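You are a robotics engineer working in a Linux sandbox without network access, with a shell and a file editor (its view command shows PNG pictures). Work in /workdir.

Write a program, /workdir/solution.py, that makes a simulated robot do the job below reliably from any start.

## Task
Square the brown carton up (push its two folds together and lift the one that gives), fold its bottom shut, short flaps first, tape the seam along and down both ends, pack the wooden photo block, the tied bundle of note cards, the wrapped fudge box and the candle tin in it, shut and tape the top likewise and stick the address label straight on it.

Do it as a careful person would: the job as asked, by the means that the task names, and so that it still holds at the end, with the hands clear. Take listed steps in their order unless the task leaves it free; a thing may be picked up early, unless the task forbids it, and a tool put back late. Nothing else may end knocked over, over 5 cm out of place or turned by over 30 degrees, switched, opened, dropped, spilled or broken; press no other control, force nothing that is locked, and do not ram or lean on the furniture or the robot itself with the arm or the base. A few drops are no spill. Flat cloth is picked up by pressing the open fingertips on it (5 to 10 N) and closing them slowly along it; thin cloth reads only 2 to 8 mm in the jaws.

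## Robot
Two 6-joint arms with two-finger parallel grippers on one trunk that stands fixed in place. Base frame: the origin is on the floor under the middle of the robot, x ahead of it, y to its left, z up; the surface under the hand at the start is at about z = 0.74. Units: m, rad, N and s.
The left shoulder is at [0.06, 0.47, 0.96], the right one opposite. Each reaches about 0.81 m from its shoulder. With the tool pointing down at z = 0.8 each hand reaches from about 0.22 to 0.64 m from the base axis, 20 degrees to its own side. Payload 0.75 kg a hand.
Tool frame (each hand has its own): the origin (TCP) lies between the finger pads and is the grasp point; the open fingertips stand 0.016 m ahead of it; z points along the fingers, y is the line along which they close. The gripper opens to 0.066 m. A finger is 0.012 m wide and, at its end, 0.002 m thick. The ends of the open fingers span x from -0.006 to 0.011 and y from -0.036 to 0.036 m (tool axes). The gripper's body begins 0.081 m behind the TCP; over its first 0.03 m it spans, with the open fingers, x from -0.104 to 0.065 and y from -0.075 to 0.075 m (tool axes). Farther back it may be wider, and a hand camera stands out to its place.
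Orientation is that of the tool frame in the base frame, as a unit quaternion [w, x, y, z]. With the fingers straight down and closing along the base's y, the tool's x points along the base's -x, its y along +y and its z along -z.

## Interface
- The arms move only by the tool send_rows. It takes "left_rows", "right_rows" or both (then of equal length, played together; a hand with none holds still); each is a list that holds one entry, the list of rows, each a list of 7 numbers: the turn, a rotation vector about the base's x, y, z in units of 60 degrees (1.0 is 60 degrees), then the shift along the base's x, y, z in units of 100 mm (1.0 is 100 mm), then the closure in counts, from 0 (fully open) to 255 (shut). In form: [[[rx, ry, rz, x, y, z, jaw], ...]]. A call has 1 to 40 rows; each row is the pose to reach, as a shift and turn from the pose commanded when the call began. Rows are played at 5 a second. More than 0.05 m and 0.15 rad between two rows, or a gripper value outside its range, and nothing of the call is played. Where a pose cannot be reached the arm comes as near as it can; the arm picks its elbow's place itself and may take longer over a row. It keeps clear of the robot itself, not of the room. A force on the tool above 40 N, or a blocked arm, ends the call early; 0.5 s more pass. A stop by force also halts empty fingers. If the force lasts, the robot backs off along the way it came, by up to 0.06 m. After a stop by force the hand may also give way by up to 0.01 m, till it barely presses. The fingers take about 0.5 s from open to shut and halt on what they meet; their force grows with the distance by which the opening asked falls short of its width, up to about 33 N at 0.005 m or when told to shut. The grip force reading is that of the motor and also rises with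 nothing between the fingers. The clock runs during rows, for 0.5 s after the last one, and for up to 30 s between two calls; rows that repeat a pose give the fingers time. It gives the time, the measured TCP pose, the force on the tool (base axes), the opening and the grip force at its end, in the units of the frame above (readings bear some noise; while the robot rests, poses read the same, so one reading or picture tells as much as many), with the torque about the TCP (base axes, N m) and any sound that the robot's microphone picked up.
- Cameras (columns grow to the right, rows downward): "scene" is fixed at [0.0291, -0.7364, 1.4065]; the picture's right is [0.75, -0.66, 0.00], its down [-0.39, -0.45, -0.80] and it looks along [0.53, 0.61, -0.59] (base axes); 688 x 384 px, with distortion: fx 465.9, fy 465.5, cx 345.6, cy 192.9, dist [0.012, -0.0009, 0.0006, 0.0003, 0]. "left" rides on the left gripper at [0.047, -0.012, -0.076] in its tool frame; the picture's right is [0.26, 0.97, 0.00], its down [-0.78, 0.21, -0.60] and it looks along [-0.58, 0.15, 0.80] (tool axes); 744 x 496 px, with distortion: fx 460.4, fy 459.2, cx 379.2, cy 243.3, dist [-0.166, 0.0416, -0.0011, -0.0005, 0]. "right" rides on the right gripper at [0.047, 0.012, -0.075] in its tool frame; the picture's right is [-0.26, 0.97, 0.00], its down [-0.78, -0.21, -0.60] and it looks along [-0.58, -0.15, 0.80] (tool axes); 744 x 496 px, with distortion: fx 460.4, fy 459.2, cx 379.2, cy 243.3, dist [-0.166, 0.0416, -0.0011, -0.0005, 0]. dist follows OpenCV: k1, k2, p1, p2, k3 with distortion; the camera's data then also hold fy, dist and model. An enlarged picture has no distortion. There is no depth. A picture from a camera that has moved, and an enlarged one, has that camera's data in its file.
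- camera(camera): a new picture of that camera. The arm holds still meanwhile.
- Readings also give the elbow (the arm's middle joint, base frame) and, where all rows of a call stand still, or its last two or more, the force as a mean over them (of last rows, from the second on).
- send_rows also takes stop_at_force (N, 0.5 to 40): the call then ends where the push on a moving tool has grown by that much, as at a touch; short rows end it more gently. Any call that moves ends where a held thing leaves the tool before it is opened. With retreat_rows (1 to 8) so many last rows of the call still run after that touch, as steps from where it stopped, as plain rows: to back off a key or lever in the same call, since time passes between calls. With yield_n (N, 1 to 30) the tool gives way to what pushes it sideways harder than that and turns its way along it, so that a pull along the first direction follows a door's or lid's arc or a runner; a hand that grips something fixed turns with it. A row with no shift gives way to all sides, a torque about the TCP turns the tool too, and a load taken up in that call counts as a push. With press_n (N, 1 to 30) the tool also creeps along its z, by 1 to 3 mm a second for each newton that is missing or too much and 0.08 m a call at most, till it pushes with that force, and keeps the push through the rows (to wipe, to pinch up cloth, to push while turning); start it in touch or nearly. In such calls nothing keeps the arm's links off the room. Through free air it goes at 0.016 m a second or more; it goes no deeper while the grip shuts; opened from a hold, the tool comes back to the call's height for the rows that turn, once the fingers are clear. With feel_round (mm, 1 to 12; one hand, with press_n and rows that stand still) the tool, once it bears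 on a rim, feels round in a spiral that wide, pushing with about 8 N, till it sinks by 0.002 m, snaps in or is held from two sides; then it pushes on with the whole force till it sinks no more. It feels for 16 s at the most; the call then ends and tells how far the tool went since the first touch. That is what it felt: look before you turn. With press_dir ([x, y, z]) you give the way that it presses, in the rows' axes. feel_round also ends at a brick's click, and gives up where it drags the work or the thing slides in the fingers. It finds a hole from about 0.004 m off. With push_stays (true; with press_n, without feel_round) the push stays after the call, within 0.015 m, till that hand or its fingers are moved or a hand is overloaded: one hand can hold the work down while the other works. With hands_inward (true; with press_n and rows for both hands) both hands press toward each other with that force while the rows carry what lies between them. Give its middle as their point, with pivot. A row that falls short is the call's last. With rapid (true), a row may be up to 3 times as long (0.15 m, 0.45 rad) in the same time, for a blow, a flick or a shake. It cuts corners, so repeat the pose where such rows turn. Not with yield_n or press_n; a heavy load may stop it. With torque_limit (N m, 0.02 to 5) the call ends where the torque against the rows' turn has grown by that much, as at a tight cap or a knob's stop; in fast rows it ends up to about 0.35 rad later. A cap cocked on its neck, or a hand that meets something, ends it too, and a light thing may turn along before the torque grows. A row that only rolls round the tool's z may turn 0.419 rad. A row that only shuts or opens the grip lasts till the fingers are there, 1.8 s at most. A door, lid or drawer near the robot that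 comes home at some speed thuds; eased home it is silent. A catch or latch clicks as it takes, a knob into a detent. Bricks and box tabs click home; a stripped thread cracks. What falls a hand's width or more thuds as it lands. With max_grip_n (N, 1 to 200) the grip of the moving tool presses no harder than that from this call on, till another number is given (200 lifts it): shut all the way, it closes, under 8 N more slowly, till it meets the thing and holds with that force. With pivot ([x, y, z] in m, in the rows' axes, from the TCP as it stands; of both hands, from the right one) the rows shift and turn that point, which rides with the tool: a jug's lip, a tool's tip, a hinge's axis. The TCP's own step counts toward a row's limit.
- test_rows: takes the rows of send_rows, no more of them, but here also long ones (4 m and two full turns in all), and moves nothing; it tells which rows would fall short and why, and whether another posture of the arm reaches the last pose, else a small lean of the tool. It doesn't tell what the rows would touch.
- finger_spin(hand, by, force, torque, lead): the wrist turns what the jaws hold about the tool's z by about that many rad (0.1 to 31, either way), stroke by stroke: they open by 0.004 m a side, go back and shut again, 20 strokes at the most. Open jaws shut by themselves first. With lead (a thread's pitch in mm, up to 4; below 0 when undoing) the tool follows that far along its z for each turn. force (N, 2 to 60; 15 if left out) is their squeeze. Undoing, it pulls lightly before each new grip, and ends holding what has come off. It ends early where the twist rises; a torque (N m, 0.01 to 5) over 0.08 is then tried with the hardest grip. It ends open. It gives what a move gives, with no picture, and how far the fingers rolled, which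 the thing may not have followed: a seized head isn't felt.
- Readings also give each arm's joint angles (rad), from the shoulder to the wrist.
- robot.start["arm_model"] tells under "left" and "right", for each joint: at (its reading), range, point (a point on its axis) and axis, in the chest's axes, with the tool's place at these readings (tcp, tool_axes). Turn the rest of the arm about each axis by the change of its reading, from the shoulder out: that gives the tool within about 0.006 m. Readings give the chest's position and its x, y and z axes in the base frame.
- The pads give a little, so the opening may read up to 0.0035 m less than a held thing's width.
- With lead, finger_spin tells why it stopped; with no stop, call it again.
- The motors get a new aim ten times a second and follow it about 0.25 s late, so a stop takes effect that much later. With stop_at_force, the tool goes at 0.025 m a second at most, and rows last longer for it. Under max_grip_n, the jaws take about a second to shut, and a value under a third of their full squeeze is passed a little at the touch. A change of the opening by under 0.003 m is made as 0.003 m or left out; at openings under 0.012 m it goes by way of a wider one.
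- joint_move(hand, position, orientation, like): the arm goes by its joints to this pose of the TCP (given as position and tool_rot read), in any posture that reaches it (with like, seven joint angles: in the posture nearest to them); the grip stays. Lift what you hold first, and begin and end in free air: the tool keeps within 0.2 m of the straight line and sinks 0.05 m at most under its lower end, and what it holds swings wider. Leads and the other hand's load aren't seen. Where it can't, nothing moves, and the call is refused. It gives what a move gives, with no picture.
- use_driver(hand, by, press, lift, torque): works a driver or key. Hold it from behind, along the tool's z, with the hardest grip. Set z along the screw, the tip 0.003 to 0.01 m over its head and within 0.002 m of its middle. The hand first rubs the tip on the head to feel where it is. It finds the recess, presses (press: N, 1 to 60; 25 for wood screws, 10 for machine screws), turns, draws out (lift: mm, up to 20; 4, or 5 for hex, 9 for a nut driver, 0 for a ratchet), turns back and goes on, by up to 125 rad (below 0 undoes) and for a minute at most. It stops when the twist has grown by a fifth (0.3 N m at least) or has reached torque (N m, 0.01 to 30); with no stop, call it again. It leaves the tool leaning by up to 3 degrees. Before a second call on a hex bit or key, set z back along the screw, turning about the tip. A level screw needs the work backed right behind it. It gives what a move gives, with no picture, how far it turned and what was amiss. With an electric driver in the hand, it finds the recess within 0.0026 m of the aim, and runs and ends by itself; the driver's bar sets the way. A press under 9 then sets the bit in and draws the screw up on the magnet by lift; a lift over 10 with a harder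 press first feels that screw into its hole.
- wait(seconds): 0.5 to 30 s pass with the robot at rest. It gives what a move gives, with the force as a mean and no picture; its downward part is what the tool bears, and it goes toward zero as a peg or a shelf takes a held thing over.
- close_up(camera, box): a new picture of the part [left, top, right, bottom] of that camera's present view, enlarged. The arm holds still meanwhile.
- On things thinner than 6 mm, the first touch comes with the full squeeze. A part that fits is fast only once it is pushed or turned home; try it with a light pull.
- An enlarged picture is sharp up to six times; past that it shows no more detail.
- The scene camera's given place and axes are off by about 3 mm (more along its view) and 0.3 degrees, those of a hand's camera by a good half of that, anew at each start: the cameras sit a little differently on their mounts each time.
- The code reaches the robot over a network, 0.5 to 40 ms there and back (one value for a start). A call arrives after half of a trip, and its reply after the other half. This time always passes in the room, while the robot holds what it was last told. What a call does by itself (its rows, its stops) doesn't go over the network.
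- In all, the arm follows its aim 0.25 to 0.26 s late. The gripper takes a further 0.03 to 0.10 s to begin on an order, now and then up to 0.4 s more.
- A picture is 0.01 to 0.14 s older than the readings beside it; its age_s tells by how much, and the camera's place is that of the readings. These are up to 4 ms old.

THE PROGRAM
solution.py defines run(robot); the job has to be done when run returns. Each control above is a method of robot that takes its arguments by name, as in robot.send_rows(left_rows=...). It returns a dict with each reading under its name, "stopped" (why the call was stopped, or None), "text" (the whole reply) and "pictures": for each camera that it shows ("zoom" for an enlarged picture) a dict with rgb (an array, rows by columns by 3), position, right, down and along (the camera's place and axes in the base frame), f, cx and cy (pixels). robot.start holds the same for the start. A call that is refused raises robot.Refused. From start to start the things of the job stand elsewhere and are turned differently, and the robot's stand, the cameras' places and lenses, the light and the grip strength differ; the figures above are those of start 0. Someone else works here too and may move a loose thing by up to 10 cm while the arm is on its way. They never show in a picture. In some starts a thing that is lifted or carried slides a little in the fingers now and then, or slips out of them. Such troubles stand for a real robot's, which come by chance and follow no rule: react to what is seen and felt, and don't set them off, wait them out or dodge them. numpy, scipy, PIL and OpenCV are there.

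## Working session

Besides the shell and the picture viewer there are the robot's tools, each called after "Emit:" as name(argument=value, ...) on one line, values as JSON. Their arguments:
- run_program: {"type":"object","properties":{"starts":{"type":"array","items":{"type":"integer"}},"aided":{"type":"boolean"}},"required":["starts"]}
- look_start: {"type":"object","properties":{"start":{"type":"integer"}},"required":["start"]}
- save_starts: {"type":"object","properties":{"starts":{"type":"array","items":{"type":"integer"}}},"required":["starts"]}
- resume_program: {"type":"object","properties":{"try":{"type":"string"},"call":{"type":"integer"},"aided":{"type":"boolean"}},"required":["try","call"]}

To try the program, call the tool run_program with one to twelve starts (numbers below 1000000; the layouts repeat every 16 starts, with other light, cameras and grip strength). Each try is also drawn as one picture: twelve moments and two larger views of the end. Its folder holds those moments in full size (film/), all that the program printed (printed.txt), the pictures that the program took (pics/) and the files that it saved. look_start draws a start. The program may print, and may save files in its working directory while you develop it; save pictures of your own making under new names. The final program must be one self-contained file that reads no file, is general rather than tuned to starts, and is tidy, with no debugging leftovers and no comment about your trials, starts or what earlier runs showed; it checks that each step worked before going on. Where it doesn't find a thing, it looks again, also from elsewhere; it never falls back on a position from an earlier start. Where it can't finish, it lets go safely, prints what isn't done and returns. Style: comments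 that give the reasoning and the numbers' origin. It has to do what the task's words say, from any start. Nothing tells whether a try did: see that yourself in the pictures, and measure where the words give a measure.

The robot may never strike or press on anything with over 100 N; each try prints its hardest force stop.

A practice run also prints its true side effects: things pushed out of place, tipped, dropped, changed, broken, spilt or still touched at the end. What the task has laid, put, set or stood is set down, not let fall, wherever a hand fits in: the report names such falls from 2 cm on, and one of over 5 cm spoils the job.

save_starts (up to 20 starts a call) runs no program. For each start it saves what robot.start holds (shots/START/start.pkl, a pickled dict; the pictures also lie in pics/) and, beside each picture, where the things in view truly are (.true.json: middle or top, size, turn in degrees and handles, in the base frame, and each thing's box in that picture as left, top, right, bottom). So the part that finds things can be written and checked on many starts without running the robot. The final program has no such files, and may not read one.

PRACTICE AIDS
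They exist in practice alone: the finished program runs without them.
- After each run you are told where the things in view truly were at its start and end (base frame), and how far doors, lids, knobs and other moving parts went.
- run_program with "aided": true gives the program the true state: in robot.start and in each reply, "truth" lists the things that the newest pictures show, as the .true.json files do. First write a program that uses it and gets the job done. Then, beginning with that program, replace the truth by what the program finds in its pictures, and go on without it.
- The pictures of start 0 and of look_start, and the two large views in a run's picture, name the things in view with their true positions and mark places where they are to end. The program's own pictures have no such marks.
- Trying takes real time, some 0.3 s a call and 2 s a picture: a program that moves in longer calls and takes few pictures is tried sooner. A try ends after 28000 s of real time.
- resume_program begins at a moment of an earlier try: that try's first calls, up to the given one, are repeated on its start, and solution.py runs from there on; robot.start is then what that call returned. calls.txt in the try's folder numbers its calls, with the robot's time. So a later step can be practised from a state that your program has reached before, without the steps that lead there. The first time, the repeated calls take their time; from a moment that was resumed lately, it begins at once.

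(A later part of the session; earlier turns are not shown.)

```bash
cd /workdir; ls; ls src runs 2>/dev/null | head -100; wc -l src/*.py gunlib.py lib.py e*.py
```

```text
build.sh
chk.py
dry.py
dv.py
e1.py
e10.py
e11.py
e12.py
e13.py
e14.py
e15.py
e16.py
e17.py
e18.py
e2.py
e20.py
e3.py
e4.py
e5.py
e6.py
e7.py
e8.py
e9.py
film.py
fit.py
g.py
gunlib.py
last.sh
layouts.py
lib.py
mk.sh
mont.py
orth.py
pics
runs
scan1.py
scan2.py
sfm.py
shots
solution.py
src
start0
stiff.py
v
vw.py
runs:
002_start0
003_start0
004_start0
005_start7
006_start7
007_start7
008_start7
009_start7
010_start7
011_start9
012_start14
013_start3
014_start3
015_start0
016_start0
016_start11
016_start3
017_start0
017_start11
018_start0
018_start11
019_start11
020_start11
021_start11
022_start11
023_start11
024_start11
025_start11
026_start11
027_start11
028_start11
029_start11
030_start11
031_start11
032_start11
033_start11
034_start11
035_start11
036_start11
037_start11
038_start11
039_start11
040_start11
041_start11
042_start11
043_start11
044_start11
045_start11
046_start16
046_start17
046_start18
046_start19
046_start20
046_start21
046_start22
046_start23

src:
a_base.py
b_cam.py
c_kin.py
c_room.py
d_arm.py
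e_calib.py
old_x_dev.txt
x_dev.py
  105 src/a_base.py
   34 src/b_cam.py
   67 src/c_kin.py
   52 src/c_room.py
  218 src/d_arm.py
  191 src/e_calib.py
   63 src/x_dev.py
   57 gunlib.py
   34 lib.py
   25 e1.py
   26 e10.py
   18 e11.py
   34 e12.py
   29 e13.py
   19 e14.py
   21 e15.py
   13 e16.py
   16 e17.py
   14 e18.py
   12 e2.py
    7 e20.py
   27 e3.py
   12 e4.py
    9 e5.py
   22 e6.py
   13 e7.py
   29 e8.py
   40 e9.py
 1207 total
```

```bash
cd /workdir; cat src/a_base.py src/b_cam.py src/c_kin.py
```

```text
import itertools
import math

import numpy as np
import cv2
from scipy.linalg import block_diag
from scipy.optimize import least_squares
from scipy.spatial.transform import Rotation

X, Y, Z = np.eye(3)
DEG = math.pi / 180
SIDES = ("left", "right")
TABLE = 0.74
OPEN, SHUT = 0, 255


class Failed(Exception):
    """A step did not work out."""


def vec(*a):
    return np.array(a, float)


def unit(v):
    v = np.asarray(v, float)
    return v / (np.linalg.norm(v) + 1e-12)


def rot(axis, angle=None):
    """Rotation matrix from an axis and angle, or from a rotation vector."""
    v = np.asarray(axis, float) if angle is None else unit(axis) * angle
    return cv2.Rodrigues(v.reshape(3, 1).copy())[0]


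def rot_y(a):
    c, s = math.cos(a), math.sin(a)
    return np.array([[c, 0, s], [0, 1, 0], [-s, 0, c]])


def rot_z(a):
    c, s = math.cos(a), math.sin(a)
    return np.array([[c, -s, 0], [s, c, 0], [0, 0, 1]])


def rotvec(R):
    return Rotation.from_matrix(R).as_rotvec()


def pose(p=(0, 0, 0), R=None):
    T = np.eye(4)
    T[:3, 3] = p
    if R is not None:
        T[:3, :3] = R
    return T


def inv(T):
    return pose(-T[:3, :3].T @ T[:3, 3], T[:3, :3].T)


def apply(T, p):
    return np.asarray(p, float) @ T[:3, :3].T + T[:3, 3]


def shifted(T, d):
    return pose(T[:3, 3] + d, T[:3, :3])


def turned(T, axis, angle, about):
    """The pose T after a turn about a line through the point `about`."""
    R = rot(axis, angle)
    return pose(about + R @ (T[:3, 3] - about), R @ T[:3, :3])


def aim(z, y):
    """Tool axes with the fingers along z, closing as nearly along y as that allows."""
    z = unit(z)
    x = unit(np.cross(y, z))
    return np.column_stack([x, np.cross(z, x), z])


def blend(A, B, s):
    R = rot(rotvec(B[:3, :3] @ A[:3, :3].T) * s) @ A[:3, :3]
    return pose(A[:3, 3] + s * (B[:3, 3] - A[:3, 3]), R)


def gap(A, B):
    """Distance and angle between two poses."""
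    return np.linalg.norm(B[:3, 3] - A[:3, 3]), np.linalg.norm(rotvec(B[:3, :3] @ A[:3, :3].T))


def line(A, B, step=0.025, turn=0.1):
    """Poses from A (left out) to B in even steps."""
    d, a = gap(A, B)
    n = max(1, math.ceil(d / step), math.ceil(a / turn))
    return [blend(A, B, (i + 1) / n) for i in range(n)]


def wrap(a, period=2 * math.pi):
    return (a + period / 2) % period - period / 2


def heading(a):
    return vec(math.cos(a), math.sin(a), 0)


class View:
    """One picture with its camera."""

    def __init__(self, pic):
        self.rgb = np.ascontiguousarray(pic["rgb"])
        self.h, self.w = self.rgb.shape[:2]
        axes = np.column_stack([pic["right"], pic["down"], pic["along"]])
        u, _, vt = np.linalg.svd(axes)
        self.T = pose(pic["position"], u @ vt)
        self.K = np.array([[pic["f"], 0, pic["cx"]], [0, pic.get("fy", pic["f"]), pic["cy"]], [0, 0, 1.0]])
        self.dist = np.array(pic.get("dist", np.zeros(5)), float)

    def project(self, pts, T=None):
        T = self.T if T is None else T
        c = (np.asarray(pts, float) - T[:3, 3]) @ T[:3, :3]
        depth = np.maximum(c[..., 2], 1e-3)
        x, y = c[..., 0] / depth, c[..., 1] / depth
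        r2 = np.minimum(x * x + y * y, 2.0)
        k1, k2, p1, p2, k3 = self.dist
        s = 1 + r2 * (k1 + r2 * (k2 + r2 * k3))
        xd = x * s + 2 * p1 * x * y + p2 * (r2 + 2 * x * x)
        yd = y * s + p1 * (r2 + 2 * y * y) + 2 * p2 * x * y
        return np.stack([self.K[0, 0] * xd + self.K[0, 2], self.K[1, 1] * yd + self.K[1, 2]], -1)

    def rays(self, uv):
        n = cv2.undistortPointsIter(np.asarray(uv, float).reshape(-1, 1, 2), self.K, self.dist, None, None,
                                    (cv2.TERM_CRITERIA_COUNT, 20, 0)).reshape(-1, 2)
        return np.c_[n, np.ones(len(n))] @ self.T[:3, :3].T

    def on_level(self, uv, z):
        d = self.rays(uv)
        return self.T[:3, 3] + d * ((z - self.T[2, 3]) / np.minimum(d[:, 2], -1e-3))[:, None]


class Chain:
    """Kinematics of one arm. Joint signs are those of the right arm; the left one's rolls are mirrored."""

    def __init__(self, model, chest, side):
        pts = np.array(model["point"], float)
        self.shoulder = pts[1] + chest
        self.sign = vec(1, 1, 1, 1, 1, 1) if side == "right" else vec(-1, 1, 1, -1, 1, -1)
        self.upper = np.linalg.norm(pts[3] - pts[1])
        self.fore = np.linalg.norm(pts[5] - pts[3])
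        self.hand = np.linalg.norm(np.array(model["tcp"]) - pts[5])
        self.crank = math.acos((pts[3] - pts[1])[2] / self.upper) - model["at"][1]
        limits = np.delete(np.array(model["range"], float), 2, 0)
        self.low, self.high = limits[:, 0], limits[:, 1]

    def links(self, q):
        """Elbow, wrist, the tool's pose and the six joint axes."""
        R1 = rot_z(q[0])
        elbow = self.shoulder + (R1 @ rot_y(q[1] + self.crank))[:, 2] * self.upper
        R3 = R1 @ rot_y(q[1] + q[2])
        wrist = elbow + R3[:, 2] * self.fore
        R4 = R3 @ rot_z(q[3])
        R6 = R4 @ rot_y(q[4]) @ rot_z(q[5])
        axes = np.array([Z, R1[:, 1], R1[:, 1], R3[:, 2], R4[:, 1], R6[:, 2]])
        return elbow, wrist, pose(wrist + R6[:, 2] * self.hand, R6), axes

    def fk(self, q):
        return self.links(q)[2]

    def ik(self, T, flip=False):
        """Elbow-up joint angles for a tool pose, or None out of reach. `flip` bends the wrist the other way."""
        d = T[:3, 3] - T[:3, 2] * self.hand - self.shoulder
        q1, r, far = math.atan2(d[1], d[0]), math.hypot(d[0], d[1]), math.sqrt(d @ d)
        c = (far ** 2 - self.upper ** 2 - self.fore ** 2) / (2 * self.upper * self.fore)
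        if abs(c) > 1:
            return None
        bend = math.acos(c)
        q2 = math.atan2(r, d[2]) - math.atan2(self.fore * math.sin(bend), self.upper + self.fore * c) - self.crank
        q3 = bend + self.crank
        W = (rot_z(q1) @ rot_y(q2 + q3)).T @ T[:3, :3]
        q4, q5, q6 = math.atan2(W[1, 2], W[0, 2]), math.acos(max(-1, min(1, W[2, 2]))), math.atan2(W[2, 1], -W[2, 0])
        return vec(q1, q2, q3, wrap(q4 + math.pi), -q5, wrap(q6 + math.pi)) if flip else vec(q1, q2, q3, q4, q5, q6)

    def margin(self, q):
        """Smallest distance to a joint limit; a straight elbow and a straight wrist count as limits."""
        if q is None:
            return -1.0
        return min((q - self.low).min(), (self.high - q).min(), q[2] - self.crank - 0.2, abs(q[4]) - 0.15)

    def weight_torques(self, q, load=0.0, at=(0, 0, 0)):
        """Joint torques from gravity, with rough link masses for an arm of this size and a load in the hand."""
        elbow, wrist, T, axes = self.links(q)
        joints = np.array([self.shoulder, self.shoulder, elbow, wrist, wrist, wrist])
        lumps = [(0.8, 0.3 * self.shoulder + 0.7 * elbow, 2), (1.1, (elbow + wrist) / 2, 3),
                 (1.0, apply(T, (-0.008, 0, -0.125)), 6), (load, apply(T, at), 6)]
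        torque = np.zeros(6)
        for mass, p, n in lumps:
            arm = p - joints[:n]
            torque[:n] += 9.81 * mass * (axes[:n, 1] * arm[:, 0] - axes[:n, 0] * arm[:, 1])
        return torque

    def push_torques(self, q, force, at):
        """Joint torques that exert `force` at the point `at` (tool axes)."""
        elbow, wrist, T, axes = self.links(q)
        joints = np.array([self.shoulder, self.shoulder, elbow, wrist, wrist, wrist])
        return (axes * np.cross(apply(T, at) - joints, force)).sum(1)
```

```bash
cd /workdir; cat src/d_arm.py src/x_dev.py mk.sh dry.py last.sh
```

```text
# A soft joint comes to rest short of its aim: by its friction (rad, against the way it last moved) and by its
# share of the weight (rad per N m). Both are this arm type's figures, from commanded against read angles.
FRICTION_LAG = vec(4.3, 11.0, 9.3, 3.5, 2.7, 5.5) * 1e-3
WEIGHT_LAG = vec(0.0, 2.0, 2.1, 12.0, 7.7, 0.0) * 1e-3
SOFTNESS = vec(13.5, 4.0, 4.5, 13.0, 6.0, 50.0) * 1e-3  # rad per N m that a joint gives under a push


def at_tip(p, R):
    """The tool pose that puts the fingertips at p."""
    return pose(p - R[:, 2] * TIP, R)


def tip_of(T):
    return T[:3, 3] + T[:3, 2] * TIP


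def quaternion(R):
    x, y, z, w = Rotation.from_matrix(R).as_quat()
    return [float(w), float(x), float(y), float(z)]


class Arm:
    """One arm. `read` and `cmd` are in the motors' terms; `pose` and `goal` are true poses in the room."""

    def __init__(self, side, start):
        self.side = side
        self.chain = Chain(start["arm_model"][side], np.array(start["chest position"]), side)
        self.offset = np.zeros(6)  # true minus read joint angles, found by calibration
        self.way = np.zeros(6)  # -1..1: the way each joint last moved
        self.trim = np.zeros(6)  # what settling has added to the command
        self.load, self.load_at = 0.0, np.zeros(3)
        self.push, self.push_at = np.zeros(3), vec(0, 0, TIP)  # the force that the tool is to exert, and where
        self.jaw = OPEN
        self.astray = False  # the robot's commanded pose is known only roughly
        self.take(start)
        self.mount = inv(self.read) @ View(start["pictures"][side]).T
        self.rest()

    def take(self, reply):
        s = self.side
        w, x, y, z = reply[s + "_tool_rot"]
        self.read = pose(reply[s + "_position"], Rotation.from_quat([x, y, z, w]).as_matrix())
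        joints = np.delete(np.array(reply[s + "_joint angles"]), 2) * self.chain.sign
        self.flip = joints[4] < 0
        q = self.chain.ik(self.read, self.flip)
        self.q_read = joints if q is None or np.abs(q - joints).max() > 0.02 else q
        self.force = np.array(reply[s + "_contact_force"])
        self.torque = np.array(reply[s + "_ft_torque"])
        self.width = reply[s + "_gripper_width"]

    @property
    def q(self):
        return self.q_read + self.offset

    @property
    def pose(self):
        return self.chain.fk(self.q)

    @property
    def tip(self):
        return tip_of(self.pose)

    @property
    def lag(self):
        """How far the tool is from where it was sent."""
        return self.pose[:3, 3] - self.goal[:3, 3]

    def rest(self):
        """The commanded pose is the measured one, as at the start and after a stop."""
        self.cmd, self.goal, self.q_goal = self.read.copy(), self.pose, self.q
        self.way, self.trim = np.zeros(6), np.zeros(6)

    def reaches(self, T, margin=0.05):
        q = self.chain.ik(T, self.flip)
        return q is not None and self.chain.margin(q - self.offset) > margin

    def command(self, T):
        """The motor angles to ask for so that the tool comes to rest at the true pose T."""
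        q = self.chain.ik(T, self.flip)
        if q is None or self.chain.margin(q - self.offset) < -0.1:
            raise Failed(f"the {self.side} arm can't reach {np.round(T[:3, 3], 3)}")
        self.way = np.clip(self.way + (q - self.q_goal) / 0.003, -1, 1)
        self.trim *= np.exp(-np.abs(q - self.q_goal) / 0.1)
        self.goal, self.q_goal = T, q
        sag = WEIGHT_LAG * self.chain.weight_torques(q, self.load, self.load_at)
        give = SOFTNESS * self.chain.push_torques(q, self.push, self.push_at)
        q = q - self.offset - sag + give + FRICTION_LAG * self.way + self.trim
        return np.clip(q, self.chain.low + 0.01, self.chain.high - 0.01)


class Rig:
    """The robot: both arms, moved by true poses, and the cameras."""

    def __init__(self, robot):
        self.robot = robot
        self.left, self.right = self.arms = [Arm(side, robot.start) for side in SIDES]
        self.scene_fix = np.eye(4)  # from the scene camera's given pose to its calibrated one

    def call(self, name, **args):
        reply = getattr(self.robot, name)(**args)
        if "left_position" in reply:
            for arm in self.arms:
                arm.take(reply)
        return reply

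    def play(self, paths, jaws=None, **options):
        """Move arms along lists of true poses, together. Returns False if the call was stopped."""
        count = max(len(p) for p in paths.values())
        jaws = {arm: (jaws or {}).get(arm, arm.jaw) for arm in paths}
        steps = []
        last = {arm: arm.cmd for arm in paths}
        for i in range(count):
            to = {arm: arm.chain.fk(arm.command(p[min(i, len(p) - 1)])) for arm, p in paths.items()}
            # A row may be 0.05 m and 0.15 rad long.
            n = max(len(line(last[arm], to[arm], 0.048, 0.145)) for arm in paths)
            steps += [{arm: blend(last[arm], to[arm], (k + 1) / n) for arm in paths} for k in range(n)]
            last = to
        for i in range(0, len(steps), 40):
            args = {}
            for arm in paths:
                rows = [np.r_[rotvec(s[arm][:3, :3] @ arm.cmd[:3, :3].T) / (60 * DEG),
                              (s[arm][:3, 3] - arm.cmd[:3, 3]) * 10, jaws[arm]].tolist() for s in steps[i:i + 40]]
                args[arm.side + "_rows"] = [rows]
            reply = self.call("send_rows", **args, **options)
            for arm in paths:
                arm.cmd, arm.jaw = steps[i:i + 40][-1][arm], jaws[arm]
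            if not self.went_well(reply, paths):
                return False
        return True

    def went_well(self, reply, moved):
        if reply["stopped"] and "now the measured one" in reply["text"]:
            for arm in self.arms:
                arm.rest()
        elif reply["stopped"] or "out of reach" in reply["text"]:
            for arm in moved:
                arm.rest()
                arm.astray = True
        else:
            return True
        return False

    def go(self, arm, *poses, step=0.025, turn=0.1, jaw=None, **options):
        """Straight lines through the poses."""
        path = []
        for T in poses:
            path += line(path[-1] if path else arm.goal, T, step, turn)
        return self.play({arm: path}, None if jaw is None else {arm: jaw}, **options)

    def both(self, left, right, step=0.025, turn=0.1, jaws=None, **options):
        goals = dict(zip(self.arms, (left, right)))
        n = max(len(line(arm.goal, T, step, turn)) for arm, T in goals.items())
        return self.play({arm: [blend(arm.goal, T, (i + 1) / n) for i in range(n)] for arm, T in goals.items()},
                         jaws, **options)

    def shift(self, arm, d, **options):
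        return self.go(arm, shifted(arm.goal, d), **options)

    def grip(self, arm, jaw, **options):
        return self.play({arm: [arm.goal]}, {arm: jaw}, **options)

    def by_joints(self, arm, T):
        """Poses along the straight way in joint space, which keeps off the wrist's singular line."""
        q = arm.chain.ik(T, arm.flip)
        if q is None:
            raise Failed(f"the {arm.side} arm can't reach {np.round(T[:3, 3], 3)}")
        n = max(1, math.ceil(np.abs((q - arm.q_goal) * vec(2, 2, 2, 1, 1, 1)).max() / 0.11))
        return [arm.chain.fk(arm.q_goal + (q - arm.q_goal) * (i + 1) / n) for i in range(n)]

    def swing(self, arm, T, flip=False):
        """Through free air by the joints."""
        if flip == arm.flip and not arm.astray:
            return self.play({arm: self.by_joints(arm, T)})
        # joint_move can bend the wrist the other way, and it sets the commanded pose anew.
        before, arm.flip = arm.flip, flip
        try:
            q = arm.command(T)
        finally:
            arm.flip = before
        arm.cmd, arm.astray = arm.chain.fk(q), False
        reply = self.call("joint_move", hand=arm.side, position=arm.cmd[:3, 3].tolist(),
                          orientation=quaternion(arm.cmd[:3, :3]), like=np.insert(q * arm.chain.sign, 2, 0).tolist())
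        return self.went_well(reply, [arm])

    def settle(self, *arms, within=0.0015, tries=2):
        """In free air: trim the command until the readings say that the tool is at its goal."""
        for _ in range(tries):
            off = [arm for arm in arms if np.linalg.norm(arm.lag) > within]
            if not off:
                return
            for arm in off:
                miss = np.clip(arm.q_goal - arm.q, -0.04, 0.04)
                # A joint that must turn back has to cross its friction band first.
                back = (miss * arm.way < 0) & (np.abs(miss) > 0.002)
                arm.trim += np.where(miss * arm.way < 0, 0, 0.8 * miss)
                arm.way = np.where(back, 0.8 * np.sign(miss), arm.way)
            self.play({arm: [arm.goal] for arm in off})

    def look(self, source):
        """A picture from an arm's camera or, with None, from the scene camera; its pose is the calibrated one."""
        name = source.side if source else "scene"
        return self.placed(View(self.call("camera", camera=name)["pictures"][name]), source)

    def zoom(self, source, box):
        reply = self.call("close_up", camera=source.side if source else "scene", box=[int(b) for b in box])
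        return self.placed(View(reply["pictures"]["zoom"]), source)

    def placed(self, view, source):
        view.arm = source
        view.given = view.T
        if source:
            view.q_read, view.width = source.q_read.copy(), source.width
            view.T = source.pose @ source.mount
        else:
            view.T = self.scene_fix @ view.T
        return view


import pickle, builtins, os, time, traceback
from PIL import Image
np.set_printoptions(suppress=True,precision=4,linewidth=200)
_LOG=open('out.txt','w')
def print(*a): builtins.print(*a,file=_LOG,flush=True)
RESUME=None
class _P(pickle.Pickler):
    def persistent_id(s,o): return o.__name__ if isinstance(o,type) and globals().get(o.__name__) is o and o.__module__=='<run_path>' else None
class _U(pickle.Unpickler):
    def persistent_load(s,n): return globals()[n]
class Dev(Rig):
    def __init__(s,robot):
        s.n=0; s.truth={}; s.now={}; s.log=[]; s.last=robot.start; s.marks={}; s.mem={}; s.npic=0
        Rig.__init__(s,robot); s.note(robot.start)
    def note(s,r):
        if r.get('truth'): s.now={t['name']:t for t in r['truth']}; s.truth.update(s.now)
    def call(s,name,**kw):
        r=Rig.call(s,name,**kw); s.n+=1; s.last=r; s.note(r)
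        ex=[l for l in r['text'].split('\n') if not l.startswith(('left_','right_','chest','time','left joints','right joints','stops so far'))]
        if ex and name not in('camera','close_up'): print(f'  [{s.n}] !',[e[:230] for e in ex])
        if 'time' in r: s.t=r['time']
        s.log.append((s.n,name,{k:v for k,v in kw.items() if 'rows' not in k},[(a.pose,a.goal,a.force,a.width) for a in s.arms],r.get('truth')))
        return r
    def play(s,paths,jaws=None,**kw):
        ok=Rig.play(s,paths,jaws,**kw)
        if ok: s.log.append((s.n,'stiff',{},[(a.side,a.chain.ik(a.cmd,a.flip),a.q_read.copy(),a.force,a.torque,a.way.copy(),a.load) for a in paths],None))
        return ok
    def placed(s,view,source):
        v=Rig.placed(s,view,source); d=dict(v.__dict__); d['arm']=source and source.side; d['truth']=s.now; d['mount']=source and source.mount
        d['hands']=[(a.q.copy(),a.width) for a in s.arms]
        d['rgb']=cv2.imencode('.png',v.rgb)[1]; os.makedirs('views',exist_ok=True); pickle.dump(d,open(f'views/{s.n:04d}.pkl','wb')); return v
    def show(s,a,tag=''):
        e=rotvec(a.pose[:3,:3]@a.goal[:3,:3].T)/DEG
        print(f"[{s.n}] {tag} {a.side[0]} tip={np.round(a.tip,4)} lag={np.round(a.lag*1000,1)} rot={np.round(e,1)} F={a.force} w={a.width}")
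    def mark(s,name):
        st={k:v for k,v in s.__dict__.items() if k not in('robot','log','marks','last')}
        os.makedirs('marks',exist_ok=True); f=open(f'marks/{name}.pkl','wb'); _P(f).dump(st); f.close(); print('== mark',name,'call',s.n)
    def cstate(s,tag='',src=None):
        v=s.look(src); c=s.now.get('brown carton')
        print(f'[{s.n}]',tag,c and (c['centre'],c['yaw'],c['tilt']),' '.join(''.join(w[0] for w in k[13:].replace(' flap','').split())+f"={t['now']:.1f}" for k,t in sorted(s.now.items()) if 'now' in t and 'carton' in k and abs(t['now'])>0.6)); return v
def upgrade(d):
    for a in d.arms:
        for k,v in dict(astray=False,push=np.zeros(3),push_at=vec(0,0,TIP)).items(): a.__dict__.setdefault(k,v)
def run(robot):
    if RESUME:
        d=Dev.__new__(Dev); d.__dict__.update(_U(open(f'/workdir/runs/{RESUME[0]}/marks/{RESUME[1]}.pkl','rb')).load()); d.robot=robot; d.log=[]; d.last=robot.start
        upgrade(d)
    else: d=Dev(robot)
    try: main(d,d.left,d.right)
    except Exception: print(traceback.format_exc())
    finally: pickle.dump(d.log,open('log.pkl','wb'))
def cframe(d):
    c=d.truth['brown carton']; c0=np.array(c['centre']); c0[2]=0.74
    ex=heading(c['yaw']*DEG); return c0,ex,np.cross(Z,ex)
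def touch(d,arms,dirn=-Z,step=0.002,most=20):
    todo=list(arms)
    for k in range(most):
        d.play({a:[shifted(a.goal,dirn*step)] for a in todo})
        for a in list(todo):
            if a.lag@-dirn>0.004: todo.remove(a); d.show(a,'touch')
        if not todo: break
#!/bin/bash
cd /workdir; cat gunlib.py $@ > /tmp/e.py; ./build.sh /tmp/e.py
# offline kinematic dry run of the current solution.py experiment
import runpy,os,sys,pickle,numpy as np,builtins
os.makedirs('/tmp/dry',exist_ok=True); os.chdir('/tmp/dry')
g={'__name__':'<run_path>'}; exec(compile(open('/workdir/solution.py').read(),'solution.py','exec'),g)
Dev=g['Dev']; worst={}
def play(s,paths,jaws=None,**kw):
    n=max(len(p) for p in paths.values())
    for a,p in paths.items():
        m=9
        for T in p:
            q0=a.q_goal; a.command(T); q=a.q_goal; mm=a.chain.margin(q-a.offset)
            if np.abs(q-q0).max()>0.45: builtins.print('  JUMP',a.side,np.round(q0,2),np.round(q,2))
            if mm<m: m,qm=mm,q
        if m<0.12: builtins.print(f'  line {where()} {a.side} margin {m:.2f} q={np.round(qm,2)}')
        a.q_read=a.q_goal-a.offset
        if jaws and a in jaws: a.jaw=jaws[a]; a.width=0.066*(1-jaws[a]/255)
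    s.n+=1; return True
def where():
    f=sys._getframe(); 
    while f.f_back and f.f_code.co_name!='main': f=f.f_back
    return open('/workdir/solution.py').read().split('\n')[f.f_lineno-1].strip()[:70]
Dev.play=play
class Any(dict):
    def __missing__(s,k): return Any()
Dev.call=lambda s,*a,**k:Any(); Dev.look=Dev.zoom=Dev.cstate=Dev.show=Dev.mark=Dev.settle=lambda s,*a,**k:None
for k in('szoom','gstate','touch','walls','rel'): g[k]=lambda *a,**k:None
g['print']=lambda *a:None
run,mark=g['RESUME']
d=Dev.__new__(Dev); d.__dict__.update(g['_U'](open(f'/workdir/runs/{run}/marks/{mark}.pkl','rb')).load()); d.log=[]
g['upgrade'](d)
for e in pickle.load(open(f'/workdir/runs/{run}/log.pkl','rb')):
    for t in e[4] or []: d.truth.setdefault(t['name'],t)
g['main'](d,d.left,d.right); builtins.print('dry ok')
#!/bin/bash
ls -d /workdir/runs/*_* | sort -V | tail -${1:-1}
```

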